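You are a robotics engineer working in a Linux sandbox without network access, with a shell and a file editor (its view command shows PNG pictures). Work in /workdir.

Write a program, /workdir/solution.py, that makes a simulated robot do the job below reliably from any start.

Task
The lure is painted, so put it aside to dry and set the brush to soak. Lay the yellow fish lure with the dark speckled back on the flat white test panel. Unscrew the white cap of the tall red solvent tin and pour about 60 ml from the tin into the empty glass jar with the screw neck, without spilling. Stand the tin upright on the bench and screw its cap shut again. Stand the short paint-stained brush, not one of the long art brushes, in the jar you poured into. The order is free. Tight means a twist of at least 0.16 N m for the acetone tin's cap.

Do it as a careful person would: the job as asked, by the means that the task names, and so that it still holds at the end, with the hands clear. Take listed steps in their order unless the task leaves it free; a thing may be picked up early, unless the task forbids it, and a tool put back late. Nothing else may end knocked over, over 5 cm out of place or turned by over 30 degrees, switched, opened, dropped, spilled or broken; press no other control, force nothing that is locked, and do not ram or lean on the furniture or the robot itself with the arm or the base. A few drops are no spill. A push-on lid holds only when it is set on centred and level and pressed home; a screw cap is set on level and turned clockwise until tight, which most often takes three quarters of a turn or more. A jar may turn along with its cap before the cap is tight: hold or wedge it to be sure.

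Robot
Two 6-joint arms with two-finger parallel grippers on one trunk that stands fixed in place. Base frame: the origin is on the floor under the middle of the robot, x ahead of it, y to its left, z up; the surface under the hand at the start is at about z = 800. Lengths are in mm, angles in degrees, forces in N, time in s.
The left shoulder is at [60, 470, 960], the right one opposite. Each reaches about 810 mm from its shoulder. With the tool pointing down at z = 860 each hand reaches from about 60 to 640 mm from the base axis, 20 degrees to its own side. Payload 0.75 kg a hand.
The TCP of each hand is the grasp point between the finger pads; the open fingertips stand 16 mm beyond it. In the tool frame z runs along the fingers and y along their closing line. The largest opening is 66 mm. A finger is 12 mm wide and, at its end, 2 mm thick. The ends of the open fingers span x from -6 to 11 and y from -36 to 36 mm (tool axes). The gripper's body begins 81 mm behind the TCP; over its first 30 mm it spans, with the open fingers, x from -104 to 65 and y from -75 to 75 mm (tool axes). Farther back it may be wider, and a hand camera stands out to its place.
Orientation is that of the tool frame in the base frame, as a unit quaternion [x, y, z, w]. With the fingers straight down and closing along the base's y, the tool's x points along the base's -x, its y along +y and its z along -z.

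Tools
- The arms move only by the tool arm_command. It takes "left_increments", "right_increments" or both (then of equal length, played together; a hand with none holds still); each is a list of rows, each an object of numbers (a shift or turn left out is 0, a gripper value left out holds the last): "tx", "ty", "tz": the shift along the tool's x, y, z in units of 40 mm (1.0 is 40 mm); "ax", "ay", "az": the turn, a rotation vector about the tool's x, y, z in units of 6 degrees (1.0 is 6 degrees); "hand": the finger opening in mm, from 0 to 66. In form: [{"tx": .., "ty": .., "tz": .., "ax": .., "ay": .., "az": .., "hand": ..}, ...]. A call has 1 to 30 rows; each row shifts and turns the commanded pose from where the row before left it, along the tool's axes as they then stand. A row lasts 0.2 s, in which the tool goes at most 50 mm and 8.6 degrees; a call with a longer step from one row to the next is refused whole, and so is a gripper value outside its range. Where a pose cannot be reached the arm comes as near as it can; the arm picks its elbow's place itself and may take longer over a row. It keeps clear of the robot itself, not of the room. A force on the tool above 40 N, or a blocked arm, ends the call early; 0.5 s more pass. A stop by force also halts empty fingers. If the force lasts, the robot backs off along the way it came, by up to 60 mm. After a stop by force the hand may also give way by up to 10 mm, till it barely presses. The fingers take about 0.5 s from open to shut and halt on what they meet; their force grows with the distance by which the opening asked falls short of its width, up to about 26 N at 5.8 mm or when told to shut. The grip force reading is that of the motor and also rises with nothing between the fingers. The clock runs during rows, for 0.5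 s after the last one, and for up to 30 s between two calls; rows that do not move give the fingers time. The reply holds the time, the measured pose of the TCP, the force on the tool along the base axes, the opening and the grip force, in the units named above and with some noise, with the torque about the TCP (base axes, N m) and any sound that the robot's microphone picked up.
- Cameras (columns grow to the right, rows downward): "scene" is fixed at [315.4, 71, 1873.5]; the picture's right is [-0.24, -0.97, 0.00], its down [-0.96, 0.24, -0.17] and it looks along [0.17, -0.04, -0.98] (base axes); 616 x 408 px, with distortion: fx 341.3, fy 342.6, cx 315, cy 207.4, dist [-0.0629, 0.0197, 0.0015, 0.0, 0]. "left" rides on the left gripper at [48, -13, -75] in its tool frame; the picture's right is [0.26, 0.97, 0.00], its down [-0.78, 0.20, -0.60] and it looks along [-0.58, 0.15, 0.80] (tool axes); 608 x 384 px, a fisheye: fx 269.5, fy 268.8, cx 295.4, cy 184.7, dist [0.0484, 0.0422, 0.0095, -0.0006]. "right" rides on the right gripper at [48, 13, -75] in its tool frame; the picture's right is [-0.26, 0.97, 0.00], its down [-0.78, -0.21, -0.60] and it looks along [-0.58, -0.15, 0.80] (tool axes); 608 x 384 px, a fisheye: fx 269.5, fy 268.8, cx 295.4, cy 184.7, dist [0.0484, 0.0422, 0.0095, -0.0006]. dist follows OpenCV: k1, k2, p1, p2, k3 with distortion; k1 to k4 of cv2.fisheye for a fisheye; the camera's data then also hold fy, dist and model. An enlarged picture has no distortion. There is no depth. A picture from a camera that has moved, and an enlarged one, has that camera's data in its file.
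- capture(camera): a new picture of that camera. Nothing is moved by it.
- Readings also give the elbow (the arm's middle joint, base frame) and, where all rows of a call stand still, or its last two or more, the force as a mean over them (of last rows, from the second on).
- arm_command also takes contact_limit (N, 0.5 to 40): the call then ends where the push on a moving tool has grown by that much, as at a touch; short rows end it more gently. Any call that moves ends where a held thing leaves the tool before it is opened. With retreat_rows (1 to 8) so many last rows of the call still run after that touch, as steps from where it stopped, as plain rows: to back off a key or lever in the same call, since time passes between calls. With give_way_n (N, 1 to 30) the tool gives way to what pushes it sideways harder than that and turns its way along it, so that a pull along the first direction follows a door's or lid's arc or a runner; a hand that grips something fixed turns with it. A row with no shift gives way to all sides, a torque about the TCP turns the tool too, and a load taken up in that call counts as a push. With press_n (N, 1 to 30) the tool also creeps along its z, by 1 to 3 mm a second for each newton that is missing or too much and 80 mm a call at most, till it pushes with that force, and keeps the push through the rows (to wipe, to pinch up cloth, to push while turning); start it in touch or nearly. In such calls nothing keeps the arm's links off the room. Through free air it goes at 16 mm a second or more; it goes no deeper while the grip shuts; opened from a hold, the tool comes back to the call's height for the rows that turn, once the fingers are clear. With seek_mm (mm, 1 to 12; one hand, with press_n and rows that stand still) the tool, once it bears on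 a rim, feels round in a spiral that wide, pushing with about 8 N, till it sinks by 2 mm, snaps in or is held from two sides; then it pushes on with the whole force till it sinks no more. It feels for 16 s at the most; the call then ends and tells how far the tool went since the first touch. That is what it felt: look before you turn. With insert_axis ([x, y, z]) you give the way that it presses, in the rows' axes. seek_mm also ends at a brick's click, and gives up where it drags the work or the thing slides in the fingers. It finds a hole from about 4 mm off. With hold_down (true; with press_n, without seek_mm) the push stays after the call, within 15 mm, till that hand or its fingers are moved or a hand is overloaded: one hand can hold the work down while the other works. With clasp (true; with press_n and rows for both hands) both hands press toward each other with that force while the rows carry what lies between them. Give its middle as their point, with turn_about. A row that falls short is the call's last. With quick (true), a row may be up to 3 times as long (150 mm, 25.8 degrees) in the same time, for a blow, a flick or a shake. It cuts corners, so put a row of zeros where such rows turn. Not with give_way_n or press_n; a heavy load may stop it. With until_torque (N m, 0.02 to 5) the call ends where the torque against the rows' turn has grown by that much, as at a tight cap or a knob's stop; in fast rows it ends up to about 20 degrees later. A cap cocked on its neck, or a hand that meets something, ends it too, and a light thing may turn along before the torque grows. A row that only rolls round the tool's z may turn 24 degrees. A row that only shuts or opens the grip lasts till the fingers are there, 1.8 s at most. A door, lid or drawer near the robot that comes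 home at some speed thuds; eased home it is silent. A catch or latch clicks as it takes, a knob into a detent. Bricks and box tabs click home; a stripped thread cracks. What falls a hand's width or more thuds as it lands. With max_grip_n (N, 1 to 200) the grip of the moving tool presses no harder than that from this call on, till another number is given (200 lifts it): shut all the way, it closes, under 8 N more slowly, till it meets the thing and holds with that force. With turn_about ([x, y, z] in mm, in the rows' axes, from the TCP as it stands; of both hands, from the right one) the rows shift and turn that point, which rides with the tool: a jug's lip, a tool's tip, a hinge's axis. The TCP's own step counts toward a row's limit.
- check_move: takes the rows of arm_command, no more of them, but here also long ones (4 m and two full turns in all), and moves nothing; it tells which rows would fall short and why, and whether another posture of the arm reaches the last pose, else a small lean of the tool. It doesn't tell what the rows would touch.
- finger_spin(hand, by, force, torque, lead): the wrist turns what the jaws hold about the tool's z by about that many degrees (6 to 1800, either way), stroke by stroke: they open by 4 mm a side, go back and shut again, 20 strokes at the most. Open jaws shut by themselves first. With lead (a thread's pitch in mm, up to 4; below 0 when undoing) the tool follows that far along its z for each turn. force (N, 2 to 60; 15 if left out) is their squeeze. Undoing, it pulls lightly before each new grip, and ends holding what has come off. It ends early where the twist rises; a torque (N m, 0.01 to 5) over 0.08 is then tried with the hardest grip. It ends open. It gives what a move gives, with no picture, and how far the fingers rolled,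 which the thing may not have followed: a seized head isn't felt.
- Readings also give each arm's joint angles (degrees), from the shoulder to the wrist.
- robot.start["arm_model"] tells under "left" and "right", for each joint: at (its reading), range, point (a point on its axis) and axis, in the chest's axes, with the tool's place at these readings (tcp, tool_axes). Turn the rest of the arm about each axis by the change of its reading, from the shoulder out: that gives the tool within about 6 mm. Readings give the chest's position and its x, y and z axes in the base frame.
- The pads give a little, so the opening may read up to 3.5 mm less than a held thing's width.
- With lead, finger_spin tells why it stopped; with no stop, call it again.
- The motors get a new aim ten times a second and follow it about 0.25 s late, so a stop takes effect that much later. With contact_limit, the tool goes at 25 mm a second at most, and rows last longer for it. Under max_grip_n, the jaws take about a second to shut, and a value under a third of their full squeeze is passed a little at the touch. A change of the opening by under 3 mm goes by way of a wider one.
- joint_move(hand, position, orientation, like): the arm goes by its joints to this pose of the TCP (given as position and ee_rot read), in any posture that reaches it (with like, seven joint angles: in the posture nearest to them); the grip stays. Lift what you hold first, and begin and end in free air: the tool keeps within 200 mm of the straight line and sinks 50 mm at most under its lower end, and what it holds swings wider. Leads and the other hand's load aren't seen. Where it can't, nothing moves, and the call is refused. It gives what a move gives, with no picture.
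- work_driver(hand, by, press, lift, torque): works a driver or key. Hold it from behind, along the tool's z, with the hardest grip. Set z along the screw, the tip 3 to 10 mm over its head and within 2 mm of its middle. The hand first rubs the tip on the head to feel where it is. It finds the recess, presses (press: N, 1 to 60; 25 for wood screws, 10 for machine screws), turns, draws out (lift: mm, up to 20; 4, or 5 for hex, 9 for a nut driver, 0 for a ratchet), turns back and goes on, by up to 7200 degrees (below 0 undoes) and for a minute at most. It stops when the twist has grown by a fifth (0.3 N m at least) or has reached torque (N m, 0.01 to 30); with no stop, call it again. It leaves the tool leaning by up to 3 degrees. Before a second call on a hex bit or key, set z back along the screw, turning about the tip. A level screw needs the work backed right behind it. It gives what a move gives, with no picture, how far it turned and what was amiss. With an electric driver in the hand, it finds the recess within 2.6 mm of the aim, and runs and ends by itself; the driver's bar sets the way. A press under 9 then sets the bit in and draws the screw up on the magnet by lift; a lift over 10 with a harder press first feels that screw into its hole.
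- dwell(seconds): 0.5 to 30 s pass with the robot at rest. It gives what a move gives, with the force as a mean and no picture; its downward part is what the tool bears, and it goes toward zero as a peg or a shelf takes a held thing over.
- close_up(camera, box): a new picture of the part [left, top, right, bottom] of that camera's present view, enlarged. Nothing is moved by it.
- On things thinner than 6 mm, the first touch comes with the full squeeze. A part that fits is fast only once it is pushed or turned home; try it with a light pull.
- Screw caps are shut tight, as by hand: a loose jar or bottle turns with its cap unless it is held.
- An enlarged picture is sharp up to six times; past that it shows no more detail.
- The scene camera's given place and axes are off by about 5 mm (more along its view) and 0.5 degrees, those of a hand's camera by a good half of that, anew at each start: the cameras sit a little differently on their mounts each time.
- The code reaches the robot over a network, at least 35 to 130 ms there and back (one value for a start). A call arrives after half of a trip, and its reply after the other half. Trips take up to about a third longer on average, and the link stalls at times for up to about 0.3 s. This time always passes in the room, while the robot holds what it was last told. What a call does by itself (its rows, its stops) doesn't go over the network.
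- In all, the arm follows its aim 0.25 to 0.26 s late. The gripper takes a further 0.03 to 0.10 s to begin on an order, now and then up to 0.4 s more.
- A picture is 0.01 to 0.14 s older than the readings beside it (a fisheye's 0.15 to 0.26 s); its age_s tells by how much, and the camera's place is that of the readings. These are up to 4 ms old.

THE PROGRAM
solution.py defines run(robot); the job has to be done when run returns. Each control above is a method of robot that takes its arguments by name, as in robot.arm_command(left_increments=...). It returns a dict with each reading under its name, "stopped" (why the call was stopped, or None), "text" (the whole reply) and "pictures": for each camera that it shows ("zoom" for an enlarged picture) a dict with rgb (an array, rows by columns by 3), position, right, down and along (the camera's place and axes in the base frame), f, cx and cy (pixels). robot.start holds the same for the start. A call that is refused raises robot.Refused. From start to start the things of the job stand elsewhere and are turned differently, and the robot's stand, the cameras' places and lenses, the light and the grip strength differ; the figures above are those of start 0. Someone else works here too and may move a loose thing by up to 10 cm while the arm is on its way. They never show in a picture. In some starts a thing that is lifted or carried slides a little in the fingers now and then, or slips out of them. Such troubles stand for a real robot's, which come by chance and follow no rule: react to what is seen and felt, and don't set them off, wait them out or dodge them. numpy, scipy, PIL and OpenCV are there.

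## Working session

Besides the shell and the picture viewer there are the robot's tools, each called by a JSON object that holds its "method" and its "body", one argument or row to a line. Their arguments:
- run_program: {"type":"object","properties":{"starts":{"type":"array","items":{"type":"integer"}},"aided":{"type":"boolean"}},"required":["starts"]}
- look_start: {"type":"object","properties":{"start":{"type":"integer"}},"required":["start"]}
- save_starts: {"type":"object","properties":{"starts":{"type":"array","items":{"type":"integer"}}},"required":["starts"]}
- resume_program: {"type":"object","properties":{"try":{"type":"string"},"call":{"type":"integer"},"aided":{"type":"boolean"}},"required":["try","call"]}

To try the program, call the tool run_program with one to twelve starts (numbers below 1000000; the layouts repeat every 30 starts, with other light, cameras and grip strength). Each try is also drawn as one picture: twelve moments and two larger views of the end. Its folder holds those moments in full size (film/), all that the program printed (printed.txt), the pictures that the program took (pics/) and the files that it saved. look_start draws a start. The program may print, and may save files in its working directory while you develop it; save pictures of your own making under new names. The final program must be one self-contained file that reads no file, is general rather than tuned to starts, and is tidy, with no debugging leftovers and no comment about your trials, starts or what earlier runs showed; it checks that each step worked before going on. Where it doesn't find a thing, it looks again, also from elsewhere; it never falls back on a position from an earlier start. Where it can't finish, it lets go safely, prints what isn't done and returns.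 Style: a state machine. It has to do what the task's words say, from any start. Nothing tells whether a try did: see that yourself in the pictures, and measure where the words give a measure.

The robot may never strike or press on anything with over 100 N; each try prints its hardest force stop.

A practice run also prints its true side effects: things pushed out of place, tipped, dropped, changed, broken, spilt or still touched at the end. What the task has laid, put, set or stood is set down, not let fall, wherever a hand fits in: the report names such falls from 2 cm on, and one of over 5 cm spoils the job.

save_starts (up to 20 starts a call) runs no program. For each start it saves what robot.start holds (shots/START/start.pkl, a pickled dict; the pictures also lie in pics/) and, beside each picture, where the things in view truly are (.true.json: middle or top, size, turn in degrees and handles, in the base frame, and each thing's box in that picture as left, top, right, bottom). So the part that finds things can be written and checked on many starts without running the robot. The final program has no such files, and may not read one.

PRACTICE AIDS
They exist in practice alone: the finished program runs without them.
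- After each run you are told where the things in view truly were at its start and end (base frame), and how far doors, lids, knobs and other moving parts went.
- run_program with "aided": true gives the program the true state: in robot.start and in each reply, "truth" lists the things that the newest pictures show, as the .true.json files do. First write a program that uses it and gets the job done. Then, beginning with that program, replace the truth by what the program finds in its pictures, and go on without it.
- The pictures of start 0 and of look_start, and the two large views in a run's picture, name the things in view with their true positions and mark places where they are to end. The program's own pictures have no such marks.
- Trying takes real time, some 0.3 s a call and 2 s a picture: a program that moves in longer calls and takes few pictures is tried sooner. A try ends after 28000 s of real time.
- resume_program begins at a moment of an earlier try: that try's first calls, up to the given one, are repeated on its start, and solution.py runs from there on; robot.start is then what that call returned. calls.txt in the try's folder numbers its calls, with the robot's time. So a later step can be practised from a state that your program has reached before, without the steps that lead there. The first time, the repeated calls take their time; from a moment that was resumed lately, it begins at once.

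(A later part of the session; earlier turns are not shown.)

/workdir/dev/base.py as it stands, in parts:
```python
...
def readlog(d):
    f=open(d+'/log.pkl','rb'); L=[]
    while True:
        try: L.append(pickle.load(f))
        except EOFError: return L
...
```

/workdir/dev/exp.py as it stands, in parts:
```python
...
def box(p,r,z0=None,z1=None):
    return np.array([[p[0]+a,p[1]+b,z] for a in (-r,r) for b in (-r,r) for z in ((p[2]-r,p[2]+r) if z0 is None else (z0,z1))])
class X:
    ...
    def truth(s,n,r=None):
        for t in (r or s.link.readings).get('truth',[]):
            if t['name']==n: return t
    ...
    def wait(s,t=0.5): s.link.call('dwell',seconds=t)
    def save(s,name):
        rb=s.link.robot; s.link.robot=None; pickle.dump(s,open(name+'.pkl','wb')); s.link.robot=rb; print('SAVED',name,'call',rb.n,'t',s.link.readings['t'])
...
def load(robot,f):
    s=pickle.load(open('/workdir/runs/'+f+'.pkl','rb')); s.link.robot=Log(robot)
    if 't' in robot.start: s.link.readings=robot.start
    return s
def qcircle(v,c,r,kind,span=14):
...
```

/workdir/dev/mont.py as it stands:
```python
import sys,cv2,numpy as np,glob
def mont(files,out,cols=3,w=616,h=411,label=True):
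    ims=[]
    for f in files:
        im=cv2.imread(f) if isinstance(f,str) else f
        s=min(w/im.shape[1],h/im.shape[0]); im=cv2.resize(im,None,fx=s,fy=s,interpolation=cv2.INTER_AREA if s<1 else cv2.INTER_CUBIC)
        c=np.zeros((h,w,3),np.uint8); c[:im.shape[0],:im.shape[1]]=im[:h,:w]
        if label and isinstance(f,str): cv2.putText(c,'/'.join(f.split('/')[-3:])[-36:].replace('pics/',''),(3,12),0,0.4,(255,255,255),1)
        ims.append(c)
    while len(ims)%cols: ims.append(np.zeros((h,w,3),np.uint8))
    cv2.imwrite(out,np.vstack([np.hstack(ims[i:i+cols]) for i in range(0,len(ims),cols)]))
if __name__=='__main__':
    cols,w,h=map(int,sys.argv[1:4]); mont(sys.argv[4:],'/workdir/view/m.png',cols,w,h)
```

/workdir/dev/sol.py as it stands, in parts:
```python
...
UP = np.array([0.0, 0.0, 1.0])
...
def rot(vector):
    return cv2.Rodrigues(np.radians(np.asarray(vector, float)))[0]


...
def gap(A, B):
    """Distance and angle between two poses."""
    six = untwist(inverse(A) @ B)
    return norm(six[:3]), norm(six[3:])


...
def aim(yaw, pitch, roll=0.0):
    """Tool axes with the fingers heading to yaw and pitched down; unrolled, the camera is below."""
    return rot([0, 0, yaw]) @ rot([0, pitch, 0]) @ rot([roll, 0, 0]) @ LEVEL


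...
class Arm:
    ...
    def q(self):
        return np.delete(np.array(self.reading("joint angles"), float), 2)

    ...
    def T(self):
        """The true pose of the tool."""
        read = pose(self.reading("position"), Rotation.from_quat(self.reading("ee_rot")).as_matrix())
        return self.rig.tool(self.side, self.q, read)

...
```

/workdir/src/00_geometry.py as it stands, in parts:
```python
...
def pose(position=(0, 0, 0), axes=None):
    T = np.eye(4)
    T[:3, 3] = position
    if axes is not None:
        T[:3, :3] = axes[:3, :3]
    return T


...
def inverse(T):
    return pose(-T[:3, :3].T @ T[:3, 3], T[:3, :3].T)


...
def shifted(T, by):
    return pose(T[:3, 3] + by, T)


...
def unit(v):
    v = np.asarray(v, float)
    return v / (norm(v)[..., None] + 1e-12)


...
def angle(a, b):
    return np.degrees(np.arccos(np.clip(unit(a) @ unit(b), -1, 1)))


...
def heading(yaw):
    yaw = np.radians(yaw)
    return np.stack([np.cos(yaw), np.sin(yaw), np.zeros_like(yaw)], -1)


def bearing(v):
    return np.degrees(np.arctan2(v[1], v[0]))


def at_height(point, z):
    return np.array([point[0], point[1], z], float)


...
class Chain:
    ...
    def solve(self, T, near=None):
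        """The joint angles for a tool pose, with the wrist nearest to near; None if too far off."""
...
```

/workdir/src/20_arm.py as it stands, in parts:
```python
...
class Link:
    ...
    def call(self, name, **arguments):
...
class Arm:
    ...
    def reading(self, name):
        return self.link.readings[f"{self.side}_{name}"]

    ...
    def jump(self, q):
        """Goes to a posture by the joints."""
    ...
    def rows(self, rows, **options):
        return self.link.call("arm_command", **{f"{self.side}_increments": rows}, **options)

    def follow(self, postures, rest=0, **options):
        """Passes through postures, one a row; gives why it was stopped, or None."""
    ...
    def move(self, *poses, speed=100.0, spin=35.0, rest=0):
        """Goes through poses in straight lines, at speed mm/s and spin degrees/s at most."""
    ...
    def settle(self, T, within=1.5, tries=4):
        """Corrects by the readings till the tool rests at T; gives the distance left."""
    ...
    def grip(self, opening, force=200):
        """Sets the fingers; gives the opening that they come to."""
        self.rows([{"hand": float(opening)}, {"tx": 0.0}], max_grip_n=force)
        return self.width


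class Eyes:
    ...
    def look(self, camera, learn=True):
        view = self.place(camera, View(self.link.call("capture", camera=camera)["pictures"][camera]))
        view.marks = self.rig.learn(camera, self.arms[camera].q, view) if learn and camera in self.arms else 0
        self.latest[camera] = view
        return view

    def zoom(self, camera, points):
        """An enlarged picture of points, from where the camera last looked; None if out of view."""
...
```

View /workdir/view/m.png

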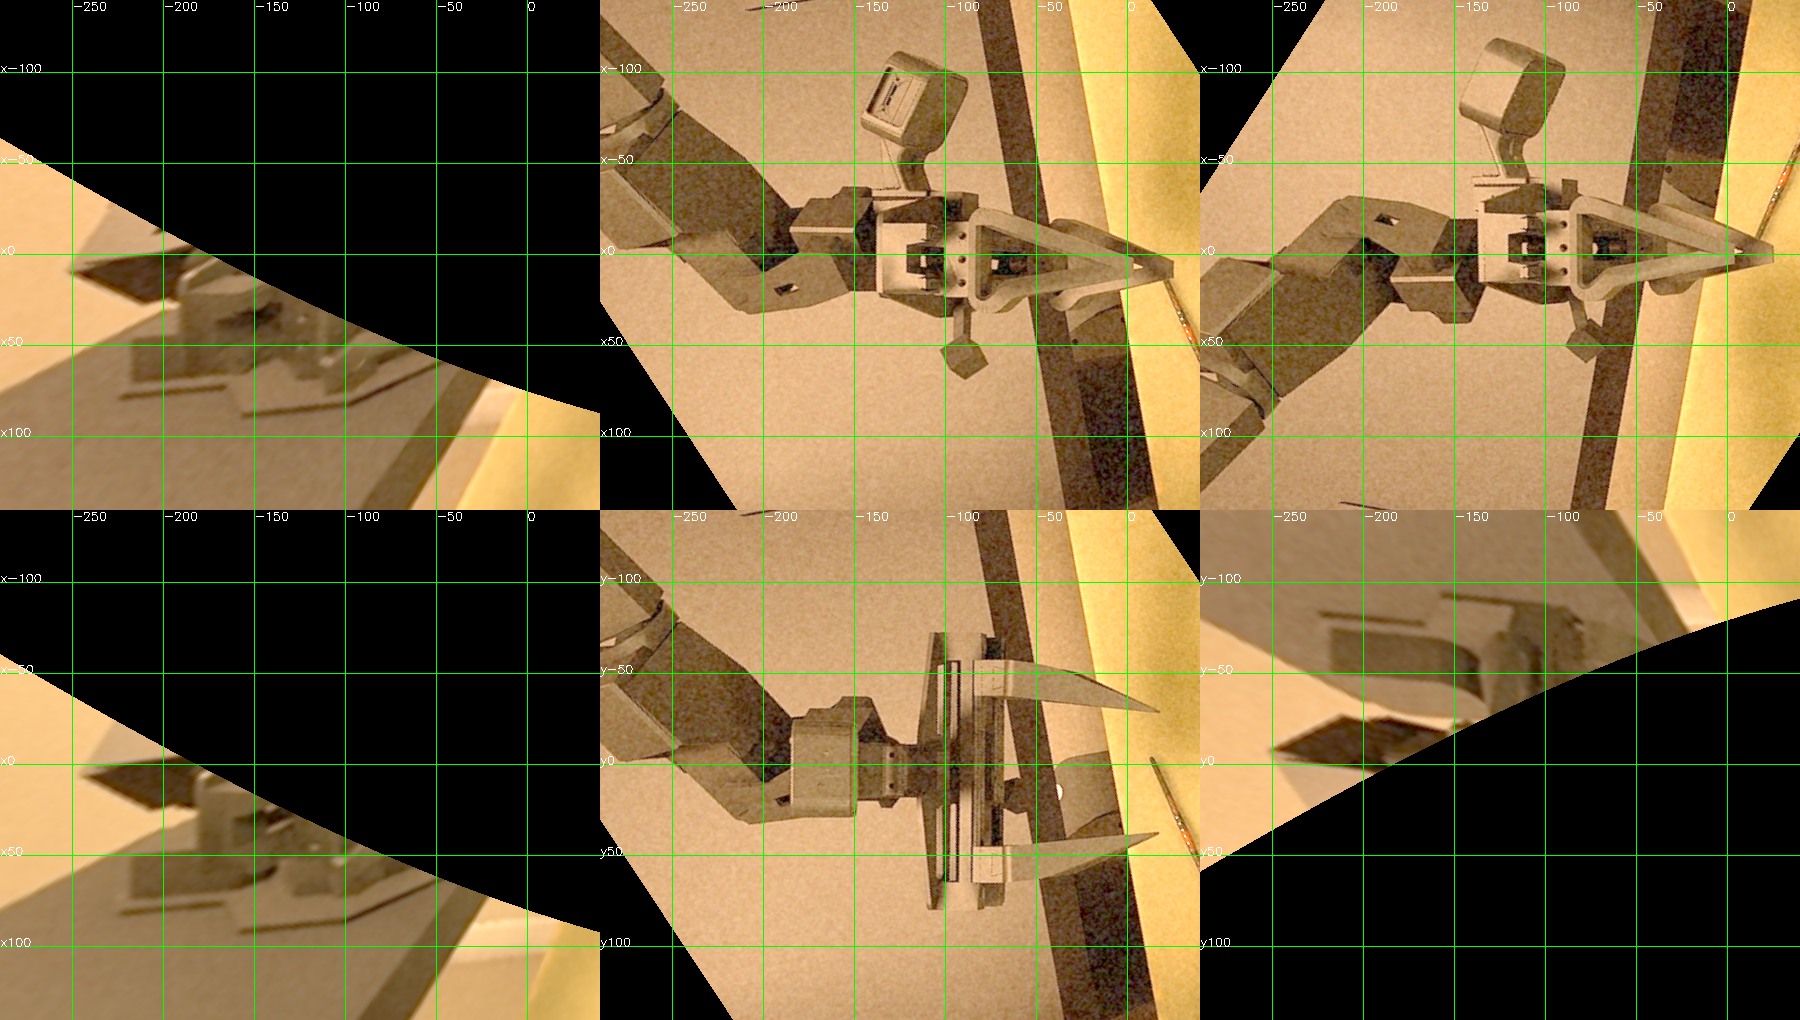

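```bash
cd /workdir; sed -n '45,47p' runs/006_start17/calls.txt
cat >> dev/exp.py <<'E'
def say(*a):
    with open('out.txt','a') as f: print(*a,file=f)
def extra(r):
    return {k:v for k,v in r.items() if not k.startswith(('left_','right_','chest','left joints','right joints')) and k not in('text','truth','pictures')}
def tr(s,r=None):
    out=[]
    for n in ('acetone tin',"acetone tin's cap",'waste paint jar'):
        t=s.truth(n,r)
        if t: out.append({k:v for k,v in t.items() if k not in ('name','size','foot_top_z')})
    return out
def st(A): return '%s p %s z %s w %.1f F %s M %s'%(A.side,A.T[:3,3],A.T[:3,2].round(3).tolist(),A.width,A.reading('contact_force'),A.reading('moment'))
E
cat > solution.py <<'E'
import sys; sys.path.insert(0,'/workdir/dev')
from exp import *
def run(robot):
    s=load(robot,'006_start17/a'); L,R=s.L,s.R
    G=pose(at_height(s.tin,885),aim(bearing(s.tin-R.chain.shoulder),8)); back=-70*unit(at_height(G[:3,2],0))
    R.jump(R.solve(shifted(G,back+UP*110))); R.move(shifted(G,back),rest=2); say(st(R),G[:3,3]+back, R.q); say(s.eyes.look('right').marks)
    R.move(G,speed=50); say(st(R),R.settle(G)); say(R.grip(0)); say(st(R)); s.G=G
    s.eyes.look('right')
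    C=pose(at_height(s.tin,974),aim(bearing(s.tin-L.chain.shoulder),90)); s.C=C
    L.jump(L.solve(shifted(C,UP*55))); s.wait(); say(st(L),L.q,s.eyes.look('left').marks)
    z=s.eyes.zoom('left',box(s.tin,28)); say(qcircle(z,s.tin,15.4,'disc',8),s.tin)
    L.move(C,speed=40); say(L.settle(C),st(L)); say(tr(s))
    s.save('b')
    r=s.link.call('finger_spin',hand='left',by=-900,force=30,lead=-3); say(extra(r),st(L),st(R),tr(s),L.q)
    s.eyes.look('right');s.eyes.look('left')
    s.wait(); say(tr(s))
    s.save('c')
E
```

```text
45 52.2 s close_up
46 53.3 s dwell
47 57.6 s joint_move
```

{"method": "resume_program", "body": {
  "try": "006_start17",
  "call": 46,
  "aided": true
}}

```text
start 17: the program ran to its end; ended at 139 s after 20 calls; force stops 0; side effects: acetone is still touched; picture: runs/007_start17/film.png
truly, at the start (base frame, mm): yellow zander lure middle [511.0, 289.0, 810.0], turned -95.0 degrees; white test panel middle [676.0, 282.0, 802.0], turned -21.0 degrees; acetone tin middle [373.0, 134.0, 886.0], turned -12.0 degrees; waste paint jar middle [431.0, -133.0, 850.0], turned -85.0 degrees; painting bench top top [745.0, 300.0, 800.0], turned -90.0 degrees; stained paint brush middle [391.0, -34.0, 803.0], turned -33.0 degrees; acetone tin's cap middle [373.0, 134.0, 965.0], turned -12.0 degrees; china pot of red paint middle [590.0, -40.0, 815.0], turned -90.0 degrees; plastic mixing cup middle [585.0, 65.0, 821.0], turned -90.0 degrees
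truly, at the end (base frame, mm): yellow zander lure middle [511.0, 289.0, 810.0], turned -95.0 degrees; white test panel middle [676.0, 282.0, 802.0], turned -21.0 degrees; acetone tin middle [372.0, 133.0, 886.0], turned -12.0 degrees; waste paint jar middle [431.0, -133.0, 850.0], turned -85.0 degrees; painting bench top top [745.0, 300.0, 800.0], turned -90.0 degrees; stained paint brush middle [391.0, -34.0, 803.0], turned -33.0 degrees; acetone tin's cap middle [373.0, 134.0, 967.0], turned 115.0 degrees; plastic mixing cup middle [585.0, 65.0, 821.0], turned -90.0 degrees; plastic mixing cup middle [630.0, 120.0, 821.0], turned -90.0 degrees; china pot of red paint middle [590.0, -40.0, 815.0], turned -90.0 degrees; plastic mixing cup middle [650.0, 40.0, 821.0], turned -90.0 degrees; clean stirring stick middle [675.0, -80.0, 801.0], turned -94.0 degrees; clean stirring stick middle [691.0, -82.0, 801.0], turned -91.0 degrees; clean stirring stick middle [707.0, -84.0, 801.0], turned -88.0 degrees; clean stirring stick middle [723.0, -86.0, 801.0], turned -85.0 degrees
SAVED b call 16 t 74.1
SAVED c call 20 t 139.0
```

```bash
cd /workdir; d=$(ls -d runs/* | tail -1); echo $d; cat $d/out.txt; ls $d/pics/*.png; tail -22 $d/calls.txt
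```

```text
runs/007_start17
right p [337.6  72.7 886.5] z [0.452, 0.881, -0.14] w 66.0 F [-4.3, -10.7, 6.8] M [-0.38, 0.15, 0.01] [338.   71.4 885. ] [ 63.   38.6 104.8   0.4 -46.6   1.7]
0
right p [368.6 134.1 885.8] z [0.455, 0.88, -0.138] w 66.0 F [-7.4, -17.0, 5.9] M [0.32, -0.22, 0.04] 1.2172900234990922
49.8
right p [367.6 133.5 886.2] z [0.45, 0.882, -0.138] w 49.8 F [6.7, 14.3, -4.0] M [-0.03, 0.04, -0.03]
left p [ 369.7  131.7 1029.2] z [0.005, -0.004, -1.0] w 66.0 F [-12.6, 14.5, -7.1] M [-0.17, -0.04, -0.03] [47.4 19.7 68.8 -0.3 90.4  0.9] 134
(array([368.5, 134.4, 975. ]), np.float64(15.330817885289031)) [370.  133.7 975. ]
0.5581081779600591 left p [369.6 133.3 974. ] z [-0.008, 0.001, -1.0] w 66.0 F [-14.3, 14.5, -5.9] M [-0.17, -0.27, -0.01]
[{'centre': [372.0, 134.0, 887.0], 'yaw': -12.0, 'tilt': 0}, {'centre': [371.0, 134.0, 967.0], 'yaw': -12.0, 'tilt': 0}, {'centre': [431.0, -133.0, 850.0], 'yaw': -85.0, 'tilt': 0}]
{'stopped': None, 't': 137.4, 'fingers rolled': -127.0, 'strokes': 5} left p [370.7 131.7 974.7] z [-0.014, -0.014, -1.0] w 65.8 F [6.2, -7.4, 4.3] M [0.23, 0.17, -0.01] right p [368.1 131.9 886.4] z [0.45, 0.882, -0.139] w 49.8 F [-1.3, -0.5, 1.2] M [-0.1, 0.16, -0.1] [{'centre': [372.0, 133.0, 886.0], 'yaw': -12.0, 'tilt': 1}, {'centre': [373.0, 134.0, 967.0], 'yaw': 115.0, 'tilt': 1}, {'centre': [431.0, -133.0, 850.0], 'yaw': -85.0, 'tilt': 0}] [ 46.9  20.6  77.7   0.9  80.6 175.3]
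[{'centre': [372.0, 133.0, 886.0], 'yaw': -12.0, 'tilt': 1}, {'centre': [373.0, 134.0, 967.0], 'yaw': 115.0, 'tilt': 1}, {'centre': [431.0, -133.0, 850.0], 'yaw': -85.0, 'tilt': 0}]
runs/007_start17/pics/059_right.png
runs/007_start17/pics/065_right.png
runs/007_start17/pics/068_left.png
runs/007_start17/pics/069_zoom.png
runs/007_start17/pics/077_right.png
runs/007_start17/pics/078_left.png
45 52.2 s close_up
46 53.3 s dwell
47 56.7 s joint_move
48 59.0 s arm_command
49 59.1 s capture
50 61.5 s arm_command
51 62.6 s arm_command
52 63.6 s arm_command
53 64.7 s arm_command
54 64.8 s capture
55 67.1 s joint_move
56 68.1 s dwell
57 68.2 s capture
58 69.0 s close_up
59 71.2 s arm_command
60 72.1 s arm_command
61 73.1 s arm_command
62 74.1 s arm_command
63 137.4 s finger_spin
64 137.5 s capture
65 137.6 s capture
66 139.0 s dwell
```

```bash
cd /workdir; d=$(ls -d runs/* | tail -1); python3 dev/mont.py 3 608 384 $d/pics/*.png; python3 - <<'E'
import sys; sys.path.insert(0,'dev')
from base import readlog
for n,k,r,_ in readlog('runs/007_start17'):
    if n=='finger_spin': print(r['text'])
E
```

```text
t: 137.4
left_position: [373.5, 130.9, 976.5]
left_ee_rot: [0.901, -0.434, 0.005, 0.01]
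left_contact_force: [6.2, -7.4, 4.3]
left_mean force: [5.58, -5.58, 3.18]
left_moment: [0.23, 0.17, -0.01]
left_grip_width: 65.8
left_finger_force: 0.0
left_joint angles: [46.9, 20.6, 0.0, 77.7, 0.9, 80.6, 175.3]
left_elbow: [169.9, 352.0, 1220.0]
right_position: [368.8, 132.7, 893.2]
right_ee_rot: [-0.383, 0.642, 0.353, 0.563]
right_contact_force: [-1.3, -0.5, 1.2]
right_mean force: [-1.12, -1.6, 1.08]
right_moment: [-0.1, 0.16, -0.1]
right_grip_width: 49.8
right_finger_force: 33.0
right_joint angles: [62.9, 46.9, 0.0, 86.2, -0.1, -36.4, 1.3]
right_elbow: [177.9, -238.9, 1120.9]
chest position: [0.1, -0.0, 959.9]
chest axes: [[1.0, 0.0, 0.0], [0.0, 1.0, 0.0], [0.0, 0.0, 1.0]]
fingers rolled: -127.0
strokes: 5
```

View /workdir/view/m.png

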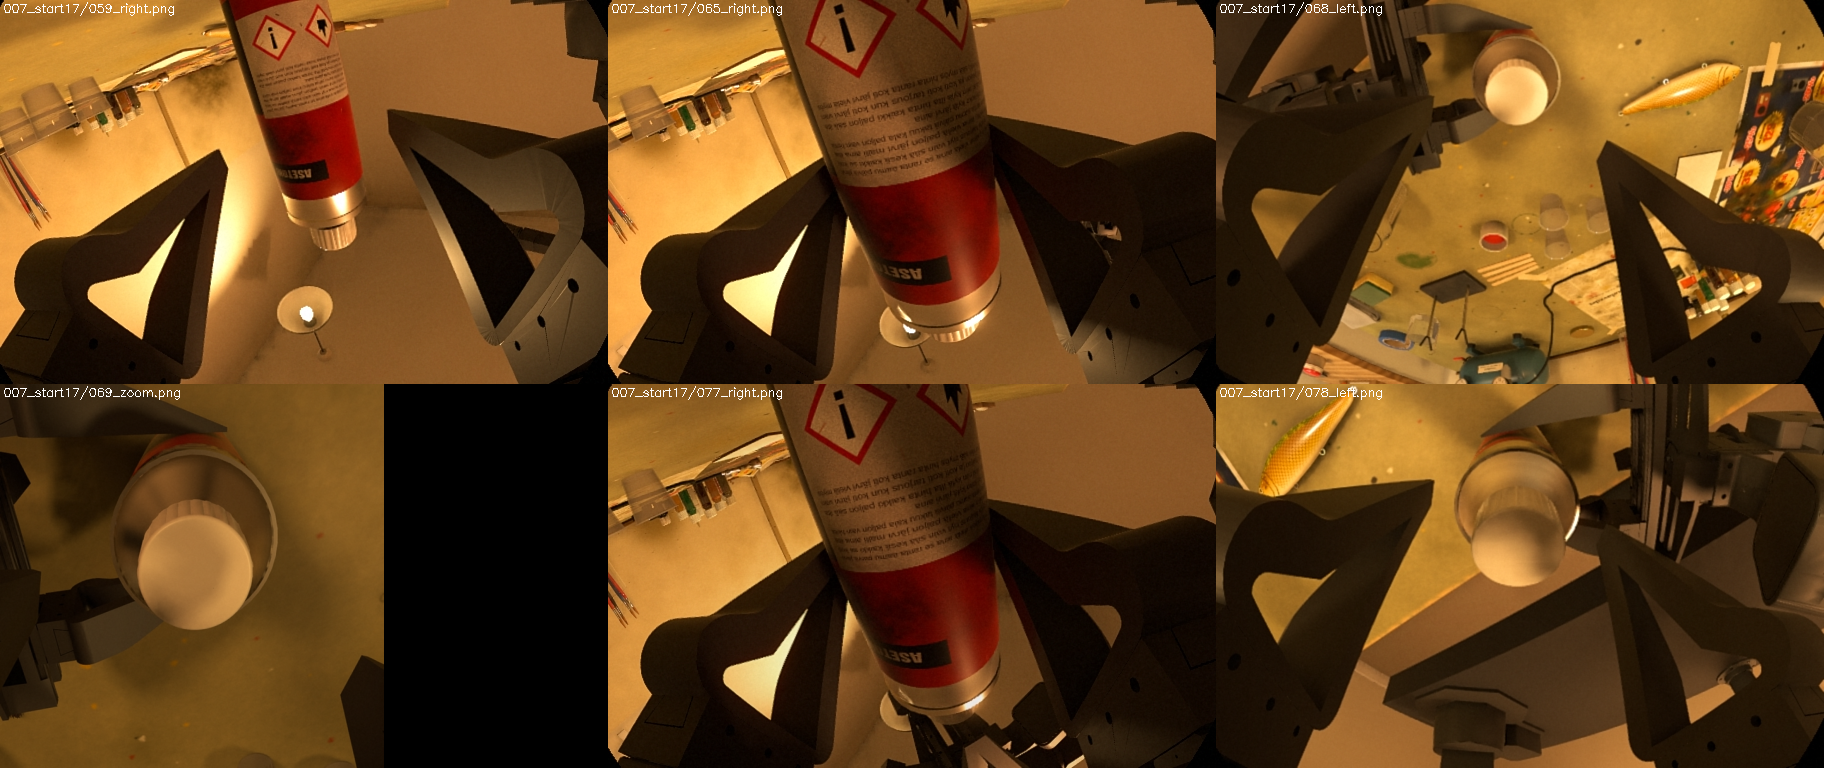

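```bash
cd /workdir; cat > solution.py <<'E'
import sys; sys.path.insert(0,'/workdir/dev')
from exp import *
def run(robot):
    s=load(robot,'007_start17/b'); L,R=s.L,s.R
    def roll(by,step=20,**k):
        n=int(np.ceil(abs(by)/step)); r=L.rows([{'az':by/n/6}]*n,**k); L.command=L.command@pose(axes=rot([0,0,by])); L.goal=L.goal+np.r_[0,0,0,0,0,-by]; return r
    def rep(n): say(n,L.T[:3,3],L.q[5],L.width,L.reading('contact_force'),L.reading('moment')[2],R.T[:3,3],[(t['centre'],t['yaw'],t['tilt']) for t in tr(s)[:2]],extra(s.link.readings))
    roll(160); rep('wound'); L.grip(0); rep('grip')
    s.eyes.look('left'); s.eyes.zoom('left',box(s.tin,28))
    for stroke in range(3):
        z0=L.T[2,3]
        for i in range(8):
            roll(-40); rep('undo')
            if i==0: L.move(shifted(L.T,UP*5)); rep('pull')
        L.move(shifted(L.T,UP*8)); rep('pull2')
        t=tr(s)
        if t[1]['centre'][2]-t[0]['centre'][2]>88: break
        L.grip(42); roll(320); L.move(pose(s.C[:3,3]+UP*2,L.T)); L.grip(0); rep('grip')
    else: return
    L.move(shifted(L.T,UP*30),rest=2); rep('off')
    s.eyes.look('left'); s.eyes.zoom('left',box(s.tin,35)); s.eyes.look('right')
    s.wait(); s.save('c')
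E
```

```text
(no output)
```

{"method": "resume_program", "body": {
  "try": "007_start17",
  "call": 62,
  "aided": true
}}

```text
start 17: the program ran to its end; ended at 108 s after 33 calls; force stops 0; side effects: acetone is still touched; acetone/cap is still touched; picture: runs/008_start17/film.png
truly, at the start (base frame, mm): yellow zander lure middle [511.0, 289.0, 810.0], turned -95.0 degrees; white test panel middle [676.0, 282.0, 802.0], turned -21.0 degrees; acetone tin middle [373.0, 134.0, 886.0], turned -12.0 degrees; waste paint jar middle [431.0, -133.0, 850.0], turned -85.0 degrees; painting bench top top [745.0, 300.0, 800.0], turned -90.0 degrees; stained paint brush middle [391.0, -34.0, 803.0], turned -33.0 degrees; acetone tin's cap middle [373.0, 134.0, 965.0], turned -12.0 degrees; china pot of red paint middle [590.0, -40.0, 815.0], turned -90.0 degrees; plastic mixing cup middle [585.0, 65.0, 821.0], turned -90.0 degrees
truly, at the end (base frame, mm): yellow zander lure middle [511.0, 289.0, 810.0], turned -95.0 degrees; white test panel middle [676.0, 282.0, 802.0], turned -21.0 degrees; acetone tin middle [372.0, 133.0, 894.0], turned -12.0 degrees; waste paint jar middle [431.0, -133.0, 850.0], turned -85.0 degrees; painting bench top top [745.0, 300.0, 800.0], turned -90.0 degrees; stained paint brush middle [391.0, -34.0, 803.0], turned -33.0 degrees; acetone tin's cap middle [373.0, 134.0, 1016.0], turned -95.0 degrees; plastic mixing cup middle [585.0, 65.0, 821.0], turned -90.0 degrees; plastic mixing cup middle [630.0, 120.0, 821.0], turned -90.0 degrees; china pot of red paint middle [590.0, -40.0, 815.0], turned -90.0 degrees; plastic mixing cup middle [650.0, 40.0, 821.0], turned -90.0 degrees; clean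 stirring stick middle [675.0, -80.0, 801.0], turned -94.0 degrees; clean stirring stick middle [691.0, -82.0, 801.0], turned -91.0 degrees; clean stirring stick middle [707.0, -84.0, 801.0], turned -88.0 degrees; clean stirring stick middle [723.0, -86.0, 801.0], turned -85.0 degrees
SAVED c call 33 t 108.1
```

```bash
cd /workdir; d=$(ls -d runs/* | tail -1); echo $d; sed "s/'stopped': None, //; s/\.0\b//g" $d/out.txt; python3 dev/mont.py 3 608 384 $d/pics/*.png; tail -1 $d/calls.txt
```

```text
runs/008_start17
wound [370.1 133.6 973.9] -159 66 [-9, 8.7, -2] -0.01 [368.  132.5 887.2] [([372, 133, 888], -12, 0), ([372, 133, 967], -12, 0)] {'t': 76.3}
grip [370.3 133.5 974. ] -159.3 29.8 [-4.2, 3.1, 1.6] 0.03 [367.9 132.4 887.2] [([372, 133, 888], -12, 1), ([373, 135, 967], -12, 1)] {'t': 77.6}
undo [370.2 134.3 974.9] -120.1 29.8 [-5.4, 6.6, 0.3] -0.03 [368.4 132.3 886.7] [([373, 133, 887], -12, 1), ([373, 134, 967], 27, 1)] {'t': 79.2}
pull [369.2 134.7 976.2] -120.1 29.8 [-14.9, 14.2, -10.1] 0.07 [367.3 132.9 887.8] [([371, 134, 889], -12, 1), ([372, 135, 969], 27, 1)] {'t': 79.9}
undo [369.7 134.5 977.1] -81.4 29.8 [-9.2, 8.1, -4.8] -0.06 [368.  132.6 888.5] [([372, 133, 889], -12, 1), ([373, 134, 969], 66, 1)] {'t': 80.9}
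undo [369.7 134.  977.2] -41.3 29.8 [-2.7, 3.2, 1.6] -0.06 [369.1 132.1 888.4] [([373, 133, 889], -12, 0), ([373, 133, 970], 106, 0)] {'t': 81.9}
undo [369.5 133.1 977.7] -1.4 29.8 [-10.1, 8.5, -4.6] -0.08 [369.4 131.8 888.2] [([373, 132, 889], -12, 0), ([374, 133, 970], 146, 0)] {'t': 82.9}
undo [369.5 132.  978.3] 38.8 29.8 [0, -1, 2.6] -0.07 [369.4 131.8 888.1] [([373, 132, 889], -12, 1), ([374, 132, 970], -174, 1)] {'t': 83.8}
undo [369.2 131.6 978.5] 78.7 29.8 [-8.4, 7.2, -4.5] -0.01 [368.4 132.1 888. ] [([373, 133, 889], -12, 1), ([374, 132, 971], -134, 1)] {'t': 84.8}
undo [369.6 131.8 978.6] 118.7 29.8 [-8.1, 6.8, -4.1] -0.02 [367.9 132.4 887.9] [([372, 133, 889], -12, 1), ([374, 133, 971], -94, 2)] {'t': 85.8}
undo [370.5 132.2 978.9] 158.5 29.8 [0.5, -2.8, 3.1] -0.06 [367.7 132.4 887.7] [([372, 133, 888], -12, 2), ([374, 134, 971], -54, 2)] {'t': 86.7}
pull2 [370.2 132.8 982.2] 158.6 29.8 [-15.7, 15.3, -10.8] 0.11 [367.1 132.9 891.2] [([371, 134, 892], -12, 1), ([374, 134, 975], -54, 2)] {'t': 87.5}
grip [370.5 133.2 974.5] -160.9 29.3 [5.2, -5.4, 8.9] -0.06 [367.5 132.9 891.8] [([372, 134, 892], -12, 1), ([373, 134, 975], -54, 1)] {'t': 95.4}
undo [371.  133.7 974.1] -121.7 29.1 [5.4, -5.4, 8.5] -0.05 [367.9 132.5 891. ] [([372, 133, 891], -12, 1), ([373, 134, 975], -14, 1)] {'t': 96.4}
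pull [370.5 133.7 975.2] -121.5 29.1 [-15.8, 15.4, -10.3] 0.07 [367.5 132.8 892. ] [([372, 134, 892], -12, 1), ([373, 134, 976], -14, 1)] {'t': 97.3}
undo [370.9 133.9 975.9] -82.8 29.1 [-10.7, 10.9, -6.7] -0.02 [367.9 132.7 892.4] [([372, 134, 893], -12, 1), ([374, 133, 977], 25, 2)] {'t': 98.3}
undo [371.1 133.7 976.9] -42.8 29.1 [-13.5, 13.3, -8.4] -0.05 [368.3 132.6 892.9] [([373, 133, 893], -12, 2), ([375, 132, 977], 65, 2)] {'t': 99.3}
undo [370.5 133.2 977.5] -2.6 29.1 [-11.2, 11.6, -3.9] -0.03 [369.6 132.  892.7] [([374, 133, 893], -12, 1), ([376, 132, 978], 105, 3)] {'t': 100.2}
undo [370.4 132.6 977.6] 37.5 29.1 [-7.2, 7.8, -3.1] -0.01 [370.1 131.8 892.7] [([374, 132, 893], -12, 1), ([376, 132, 978], 145, 3)] {'t': 101.2}
undo [370.3 132.1 977.6] 77.1 29.1 [-3.7, 1.2, 0.9] -0.08 [369.9 131.8 892.6] [([374, 133, 893], -12, 1), ([376, 133, 978], -175, 3)] {'t': 102.2}
undo [370.5 131.8 977.7] 117.5 29.1 [-1.7, 0.5, 1.1] -0.03 [369.2 132.2 892.7] [([373, 133, 893], -12, 1), ([375, 134, 978], -135, 3)] {'t': 103.2}
undo [371.  132.2 977.7] 157.3 29.1 [-3.9, 2.6, -0.7] 0.01 [368.5 132.4 892.7] [([373, 133, 893], -12, 1), ([374, 135, 978], -95, 3)] {'t': 104.1}
pull2 [370.4 132.4 982.9] 157.3 29.1 [-12.7, 13.6, -7.1] 0.03 [368.4 132.5 892.8] [([373, 133, 893], -12, 1), ([374, 135, 983], -95, 3)] {'t': 104.9}
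off [ 369.8  132.3 1014.8] 157.2 29.1 [-1.9, 2.4, -9.4] 0.05 [368.3 132.6 893. ] [([373, 133, 894], -12, 1), ([373, 135, 1015], -95, 4)] {'t': 106.5}
95 108.1 s dwell
```

View /workdir/view/m.png

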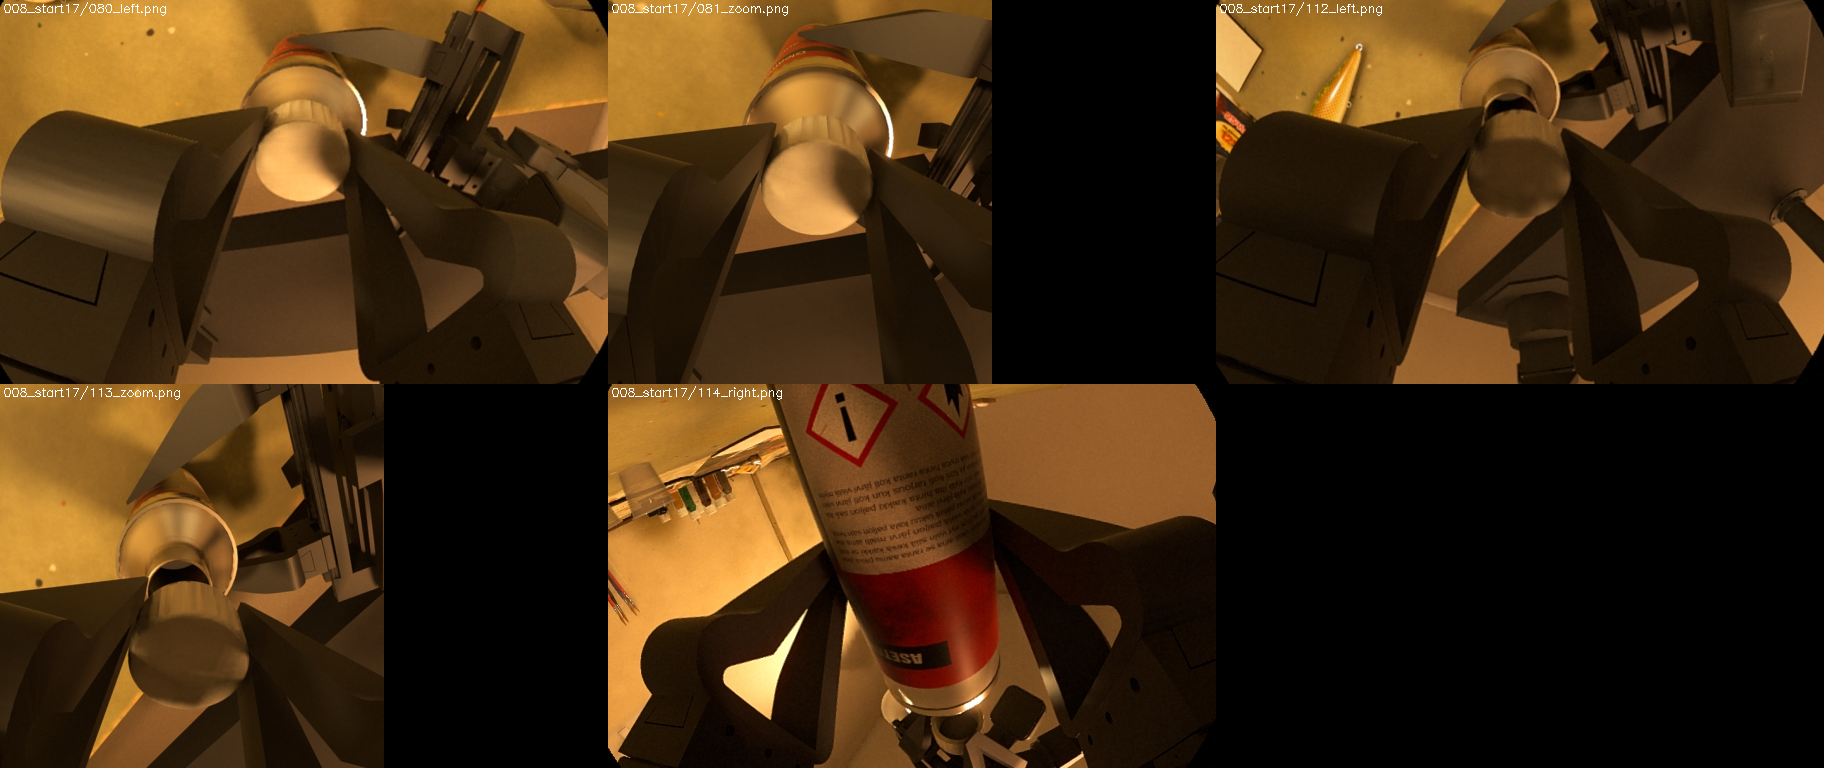

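```bash
cd /workdir
cat > solution.py <<'E'
import sys; sys.path.insert(0,'/workdir/dev')
from exp import *
def run(robot):
    s=load(robot,'008_start17/c'); L,R=s.L,s.R
    yaw0=bearing(s.G[:3,2]); s.hold=inverse(pose(at_height(s.tin,800),rot([0,0,yaw0])))@s.G
    L.move(shifted(L.T,[-30,80,20]))
    R.load=2.5
    def P(th,yaw=55):
        Rm=rot([0,0,yaw])@rot([th,0,0]); out=heading(yaw-90)
        t=np.radians(th); lip=s.jar-8*out+UP*(10+29*np.cos(t)+13*np.sin(t)+max(0,22-29*np.sin(t)+13*np.cos(t))/np.tan(t))
        return pose(lip-Rm@[0,-13,172],Rm)@s.hold
    R.move(shifted(R.T,UP*25)); U=pose(at_height(s.jar-100*heading(55-90),825),rot([0,0,55]))@s.hold
    R.move(U); R.move(P(40),spin=20); R.settle(P(40),2)
    L.jump(L.solve(pose([420,170,1000],aim(-88,22)))); L.move(pose([425,120,900],aim(-88,22)),rest=2); say(L.q,s.eyes.look('left').marks)
    s.eyes.look('scene')
    s.eyes.zoom('left',box(s.jar,50,795,960)); s.eyes.zoom('left',box(s.jar,40,795,840));s.wait()
    s.save('d')
    for th in range(44,93,4):
        R.move(P(th),spin=5,rest=6); say(th,angle((R.T@inverse(s.hold))[:3,2],UP).round(1),gap(R.T,P(th))[0].round(1),tr(s)[::2],extra(s.link.readings))
        s.eyes.zoom('left',box(s.jar,50,795,960))
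    s.eyes.zoom('left',box(s.jar,40,795,840)); s.eyes.zoom('scene',box(s.jar,50,795,960)); s.eyes.look('right')
    R.move(P(70),P(40),U,spin=20)
E
```

```text
(no output)
```

{"method": "resume_program", "body": {
  "try": "008_start17",
  "call": 95,
  "aided": true
}}

```text
start 17: the program crashed; ended at 120 s after 8 calls; force stops 0; side effects: acetone tipped; acetone is still touched; acetone/cap is still touched; picture: runs/009_start17/film.png
truly, at the start (base frame, mm): yellow zander lure middle [511.0, 289.0, 810.0], turned -95.0 degrees; white test panel middle [676.0, 282.0, 802.0], turned -21.0 degrees; acetone tin middle [373.0, 134.0, 886.0], turned -12.0 degrees; waste paint jar middle [431.0, -133.0, 850.0], turned -85.0 degrees; painting bench top top [745.0, 300.0, 800.0], turned -90.0 degrees; stained paint brush middle [391.0, -34.0, 803.0], turned -33.0 degrees; acetone tin's cap middle [373.0, 134.0, 965.0], turned -12.0 degrees; china pot of red paint middle [590.0, -40.0, 815.0], turned -90.0 degrees; plastic mixing cup middle [585.0, 65.0, 821.0], turned -90.0 degrees
truly, at the end (base frame, mm): yellow zander lure middle [511.0, 289.0, 810.0], turned -95.0 degrees; white test panel middle [676.0, 282.0, 802.0], turned -21.0 degrees; acetone tin middle [370.0, -88.0, 899.0], turned -15.0 degrees; waste paint jar middle [431.0, -133.0, 850.0], turned -85.0 degrees; painting bench top top [745.0, 300.0, 800.0], turned -90.0 degrees; stained paint brush middle [391.0, -34.0, 803.0], turned -33.0 degrees; acetone tin's cap middle [342.0, 215.0, 1036.0], turned -95.0 degrees; china pot of red paint middle [590.0, -40.0, 815.0], turned -90.0 degrees; plastic mixing cup middle [585.0, 65.0, 821.0], turned -90.0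 degrees; plastic mixing cup middle [650.0, 40.0, 821.0], turned -90.0 degrees; clean stirring stick middle [675.0, -80.0, 801.0], turned -94.0 degrees; clean stirring stick middle [691.0, -82.0, 801.0], turned -91.0 degrees; plastic mixing cup middle [630.0, 120.0, 821.0], turned -90.0 degrees; clean stirring stick middle [707.0, -84.0, 801.0], turned -88.0 degrees; airbrush stand middle [690.0, -220.0, 867.0], turned -90.0 degrees; clean stirring stick middle [723.0, -86.0, 801.0], turned -85.0 degrees
Traceback (most recent call last):
  File "/workdir/dev/sol.py", line 440, in call
    reply = getattr(self.robot, name)(**arguments)
  File "/workdir/dev/base.py", line 75, in call
    r=getattr(s.r,n)(**k); s.n+=1
Refused: it found no way there; nothing moved

The above exception was the direct cause of the following exception:

Traceback (most recent call last):
  File "solution.py", line 14, in run
    L.jump(L.solve(pose([420,170,1000],aim(-88,22)))); L.move(pose([425,120,900],aim(-88,22)),rest=2); say(L.q,s.eyes.look('left').marks)
    ~~~~~~^^^^^^^^^^^^^^^^^^^^^^^^^^^^^^^^^^^^^^^^^^^
  File "/workdir/dev/sol.py", line 503, in jump
    reply = self.link.call("joint_move", hand=self.side, position=T[:3, 3].tolist(),
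  File "/workdir/dev/sol.py", line 442, in call
    raise Trouble(f"{name} was refused: {refusal}") from refusal
sol.Trouble: joint_move was refused: it found no way there; nothing moved
```

```bash
cd /workdir; d=$(ls -d runs/* | tail -1); echo $d; sed "s/'stopped': None, //; s/\.0\b//g" $d/out.txt; python3 dev/mont.py 6 320 300 $d/pics/*.png; tail -1 $d/calls.txt
```

```text
runs/009_start17
102 119.9 s arm_commandsed: can't read runs/009_start17/out.txt: No such file or directory
[ WARN:0@0.031] global loadsave.cpp:275 findDecoder imread_('runs/009_start17/pics/*.png'): can't open/read file: check file path/integrity
Traceback (most recent call last):
  File "/workdir/dev/mont.py", line 13, in <module>
    cols,w,h=map(int,sys.argv[1:4]); mont(sys.argv[4:],'/workdir/view/m.png',cols,w,h)
                                     ~~~~^^^^^^^^^^^^^^^^^^^^^^^^^^^^^^^^^^^^^^^^^^^^^
  File "/workdir/dev/mont.py", line 6, in mont
    s=min(w/im.shape[1],h/im.shape[0]); im=cv2.resize(im,None,fx=s,fy=s,interpolation=cv2.INTER_AREA if s<1 else cv2.INTER_CUBIC)
            ^^^^^^^^
AttributeError: 'NoneType' object has no attribute 'shape'
```

View /workdir/view/m.png

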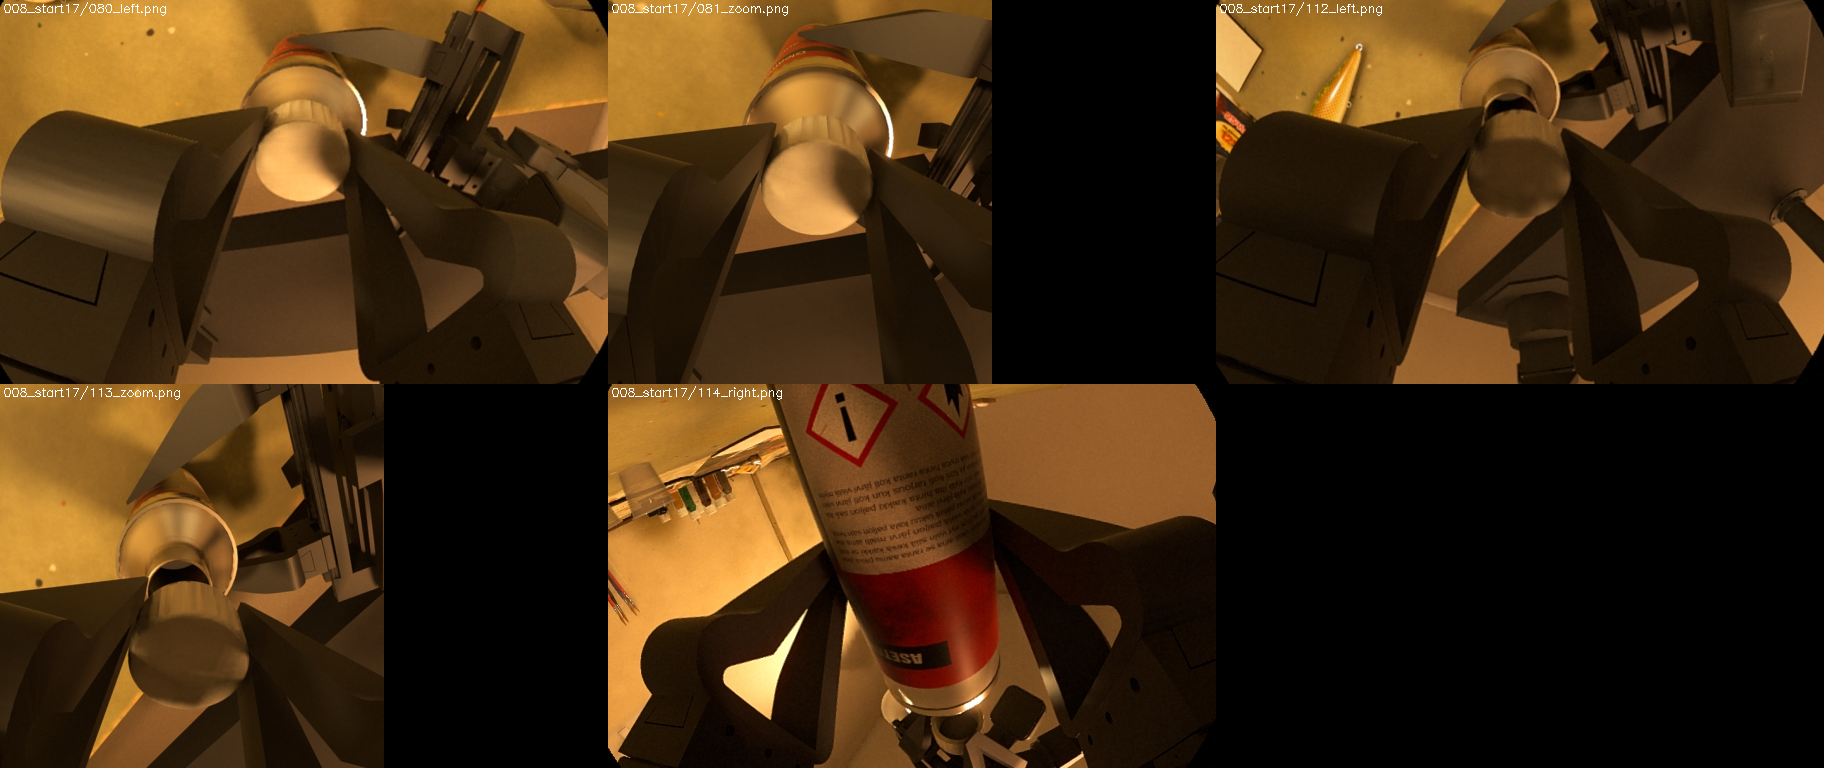

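```bash
cd /workdir; python3 - <<'E'
s=open('solution.py').read()
s=s.replace("L.jump(L.solve(pose([420,170,1000],aim(-88,22))));","q=L.solve(pose([400,160,930],aim(-75,22))); say(L.goal,q); L.follow(np.linspace(L.goal,np.r_[L.goal[:5],0],12)[1:]); L.follow(np.linspace(L.goal,q,25)[1:]); say(L.q);").replace("[425,120,900],aim(-88,22)","[415,120,900],aim(-80,22)")
open('solution.py','w').write(s)
E
rm view/m.png
```

```text
(no output)
```

{"method": "resume_program", "body": {
  "try": "008_start17",
  "call": 95,
  "aided": true
}}

```text
start 17: the program ran to its end; ended at 175 s after 43 calls; force stops 0; side effects: acetone is still touched; acetone/cap is still touched; picture: runs/010_start17/film.png
truly, at the start (base frame, mm): yellow zander lure middle [511.0, 289.0, 810.0], turned -95.0 degrees; white test panel middle [676.0, 282.0, 802.0], turned -21.0 degrees; acetone tin middle [373.0, 134.0, 886.0], turned -12.0 degrees; waste paint jar middle [431.0, -133.0, 850.0], turned -85.0 degrees; painting bench top top [745.0, 300.0, 800.0], turned -90.0 degrees; stained paint brush middle [391.0, -34.0, 803.0], turned -33.0 degrees; acetone tin's cap middle [373.0, 134.0, 965.0], turned -12.0 degrees; china pot of red paint middle [590.0, -40.0, 815.0], turned -90.0 degrees; plastic mixing cup middle [585.0, 65.0, 821.0], turned -90.0 degrees
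truly, at the end (base frame, mm): yellow zander lure middle [511.0, 289.0, 810.0], turned -95.0 degrees; white test panel middle [676.0, 282.0, 802.0], turned -21.0 degrees; acetone tin middle [349.0, -75.0, 912.0], turned -20.0 degrees; waste paint jar middle [431.0, -133.0, 850.0], turned -85.0 degrees; painting bench top top [745.0, 300.0, 800.0], turned -90.0 degrees; stained paint brush middle [391.0, -34.0, 803.0], turned -33.0 degrees; acetone tin's cap middle [420.0, 117.0, 903.0], turned 48.0 degrees; plastic mixing cup middle [585.0, 65.0, 821.0], turned -90.0 degrees; plastic mixing cup middle [630.0, 120.0, 821.0], turned -90.0 degrees; china pot of red paint middle [590.0, -40.0, 815.0], turned -90.0 degrees; plastic mixing cup middle [650.0, 40.0, 821.0], turned -90.0 degrees; clean stirring stick middle [675.0, -80.0, 801.0], turned -94.0 degrees; clean stirring stick middle [691.0, -82.0, 801.0], turned -91.0 degrees; clean stirring stick middle [707.0, -84.0, 801.0], turned -88.0 degrees; clean stirring stick middle [723.0, -86.0, 801.0], turned -85.0 degrees; airbrush stand middle [690.0, -220.0, 867.0], turned -90.0 degrees
SAVED d call 13 t 132.0
```

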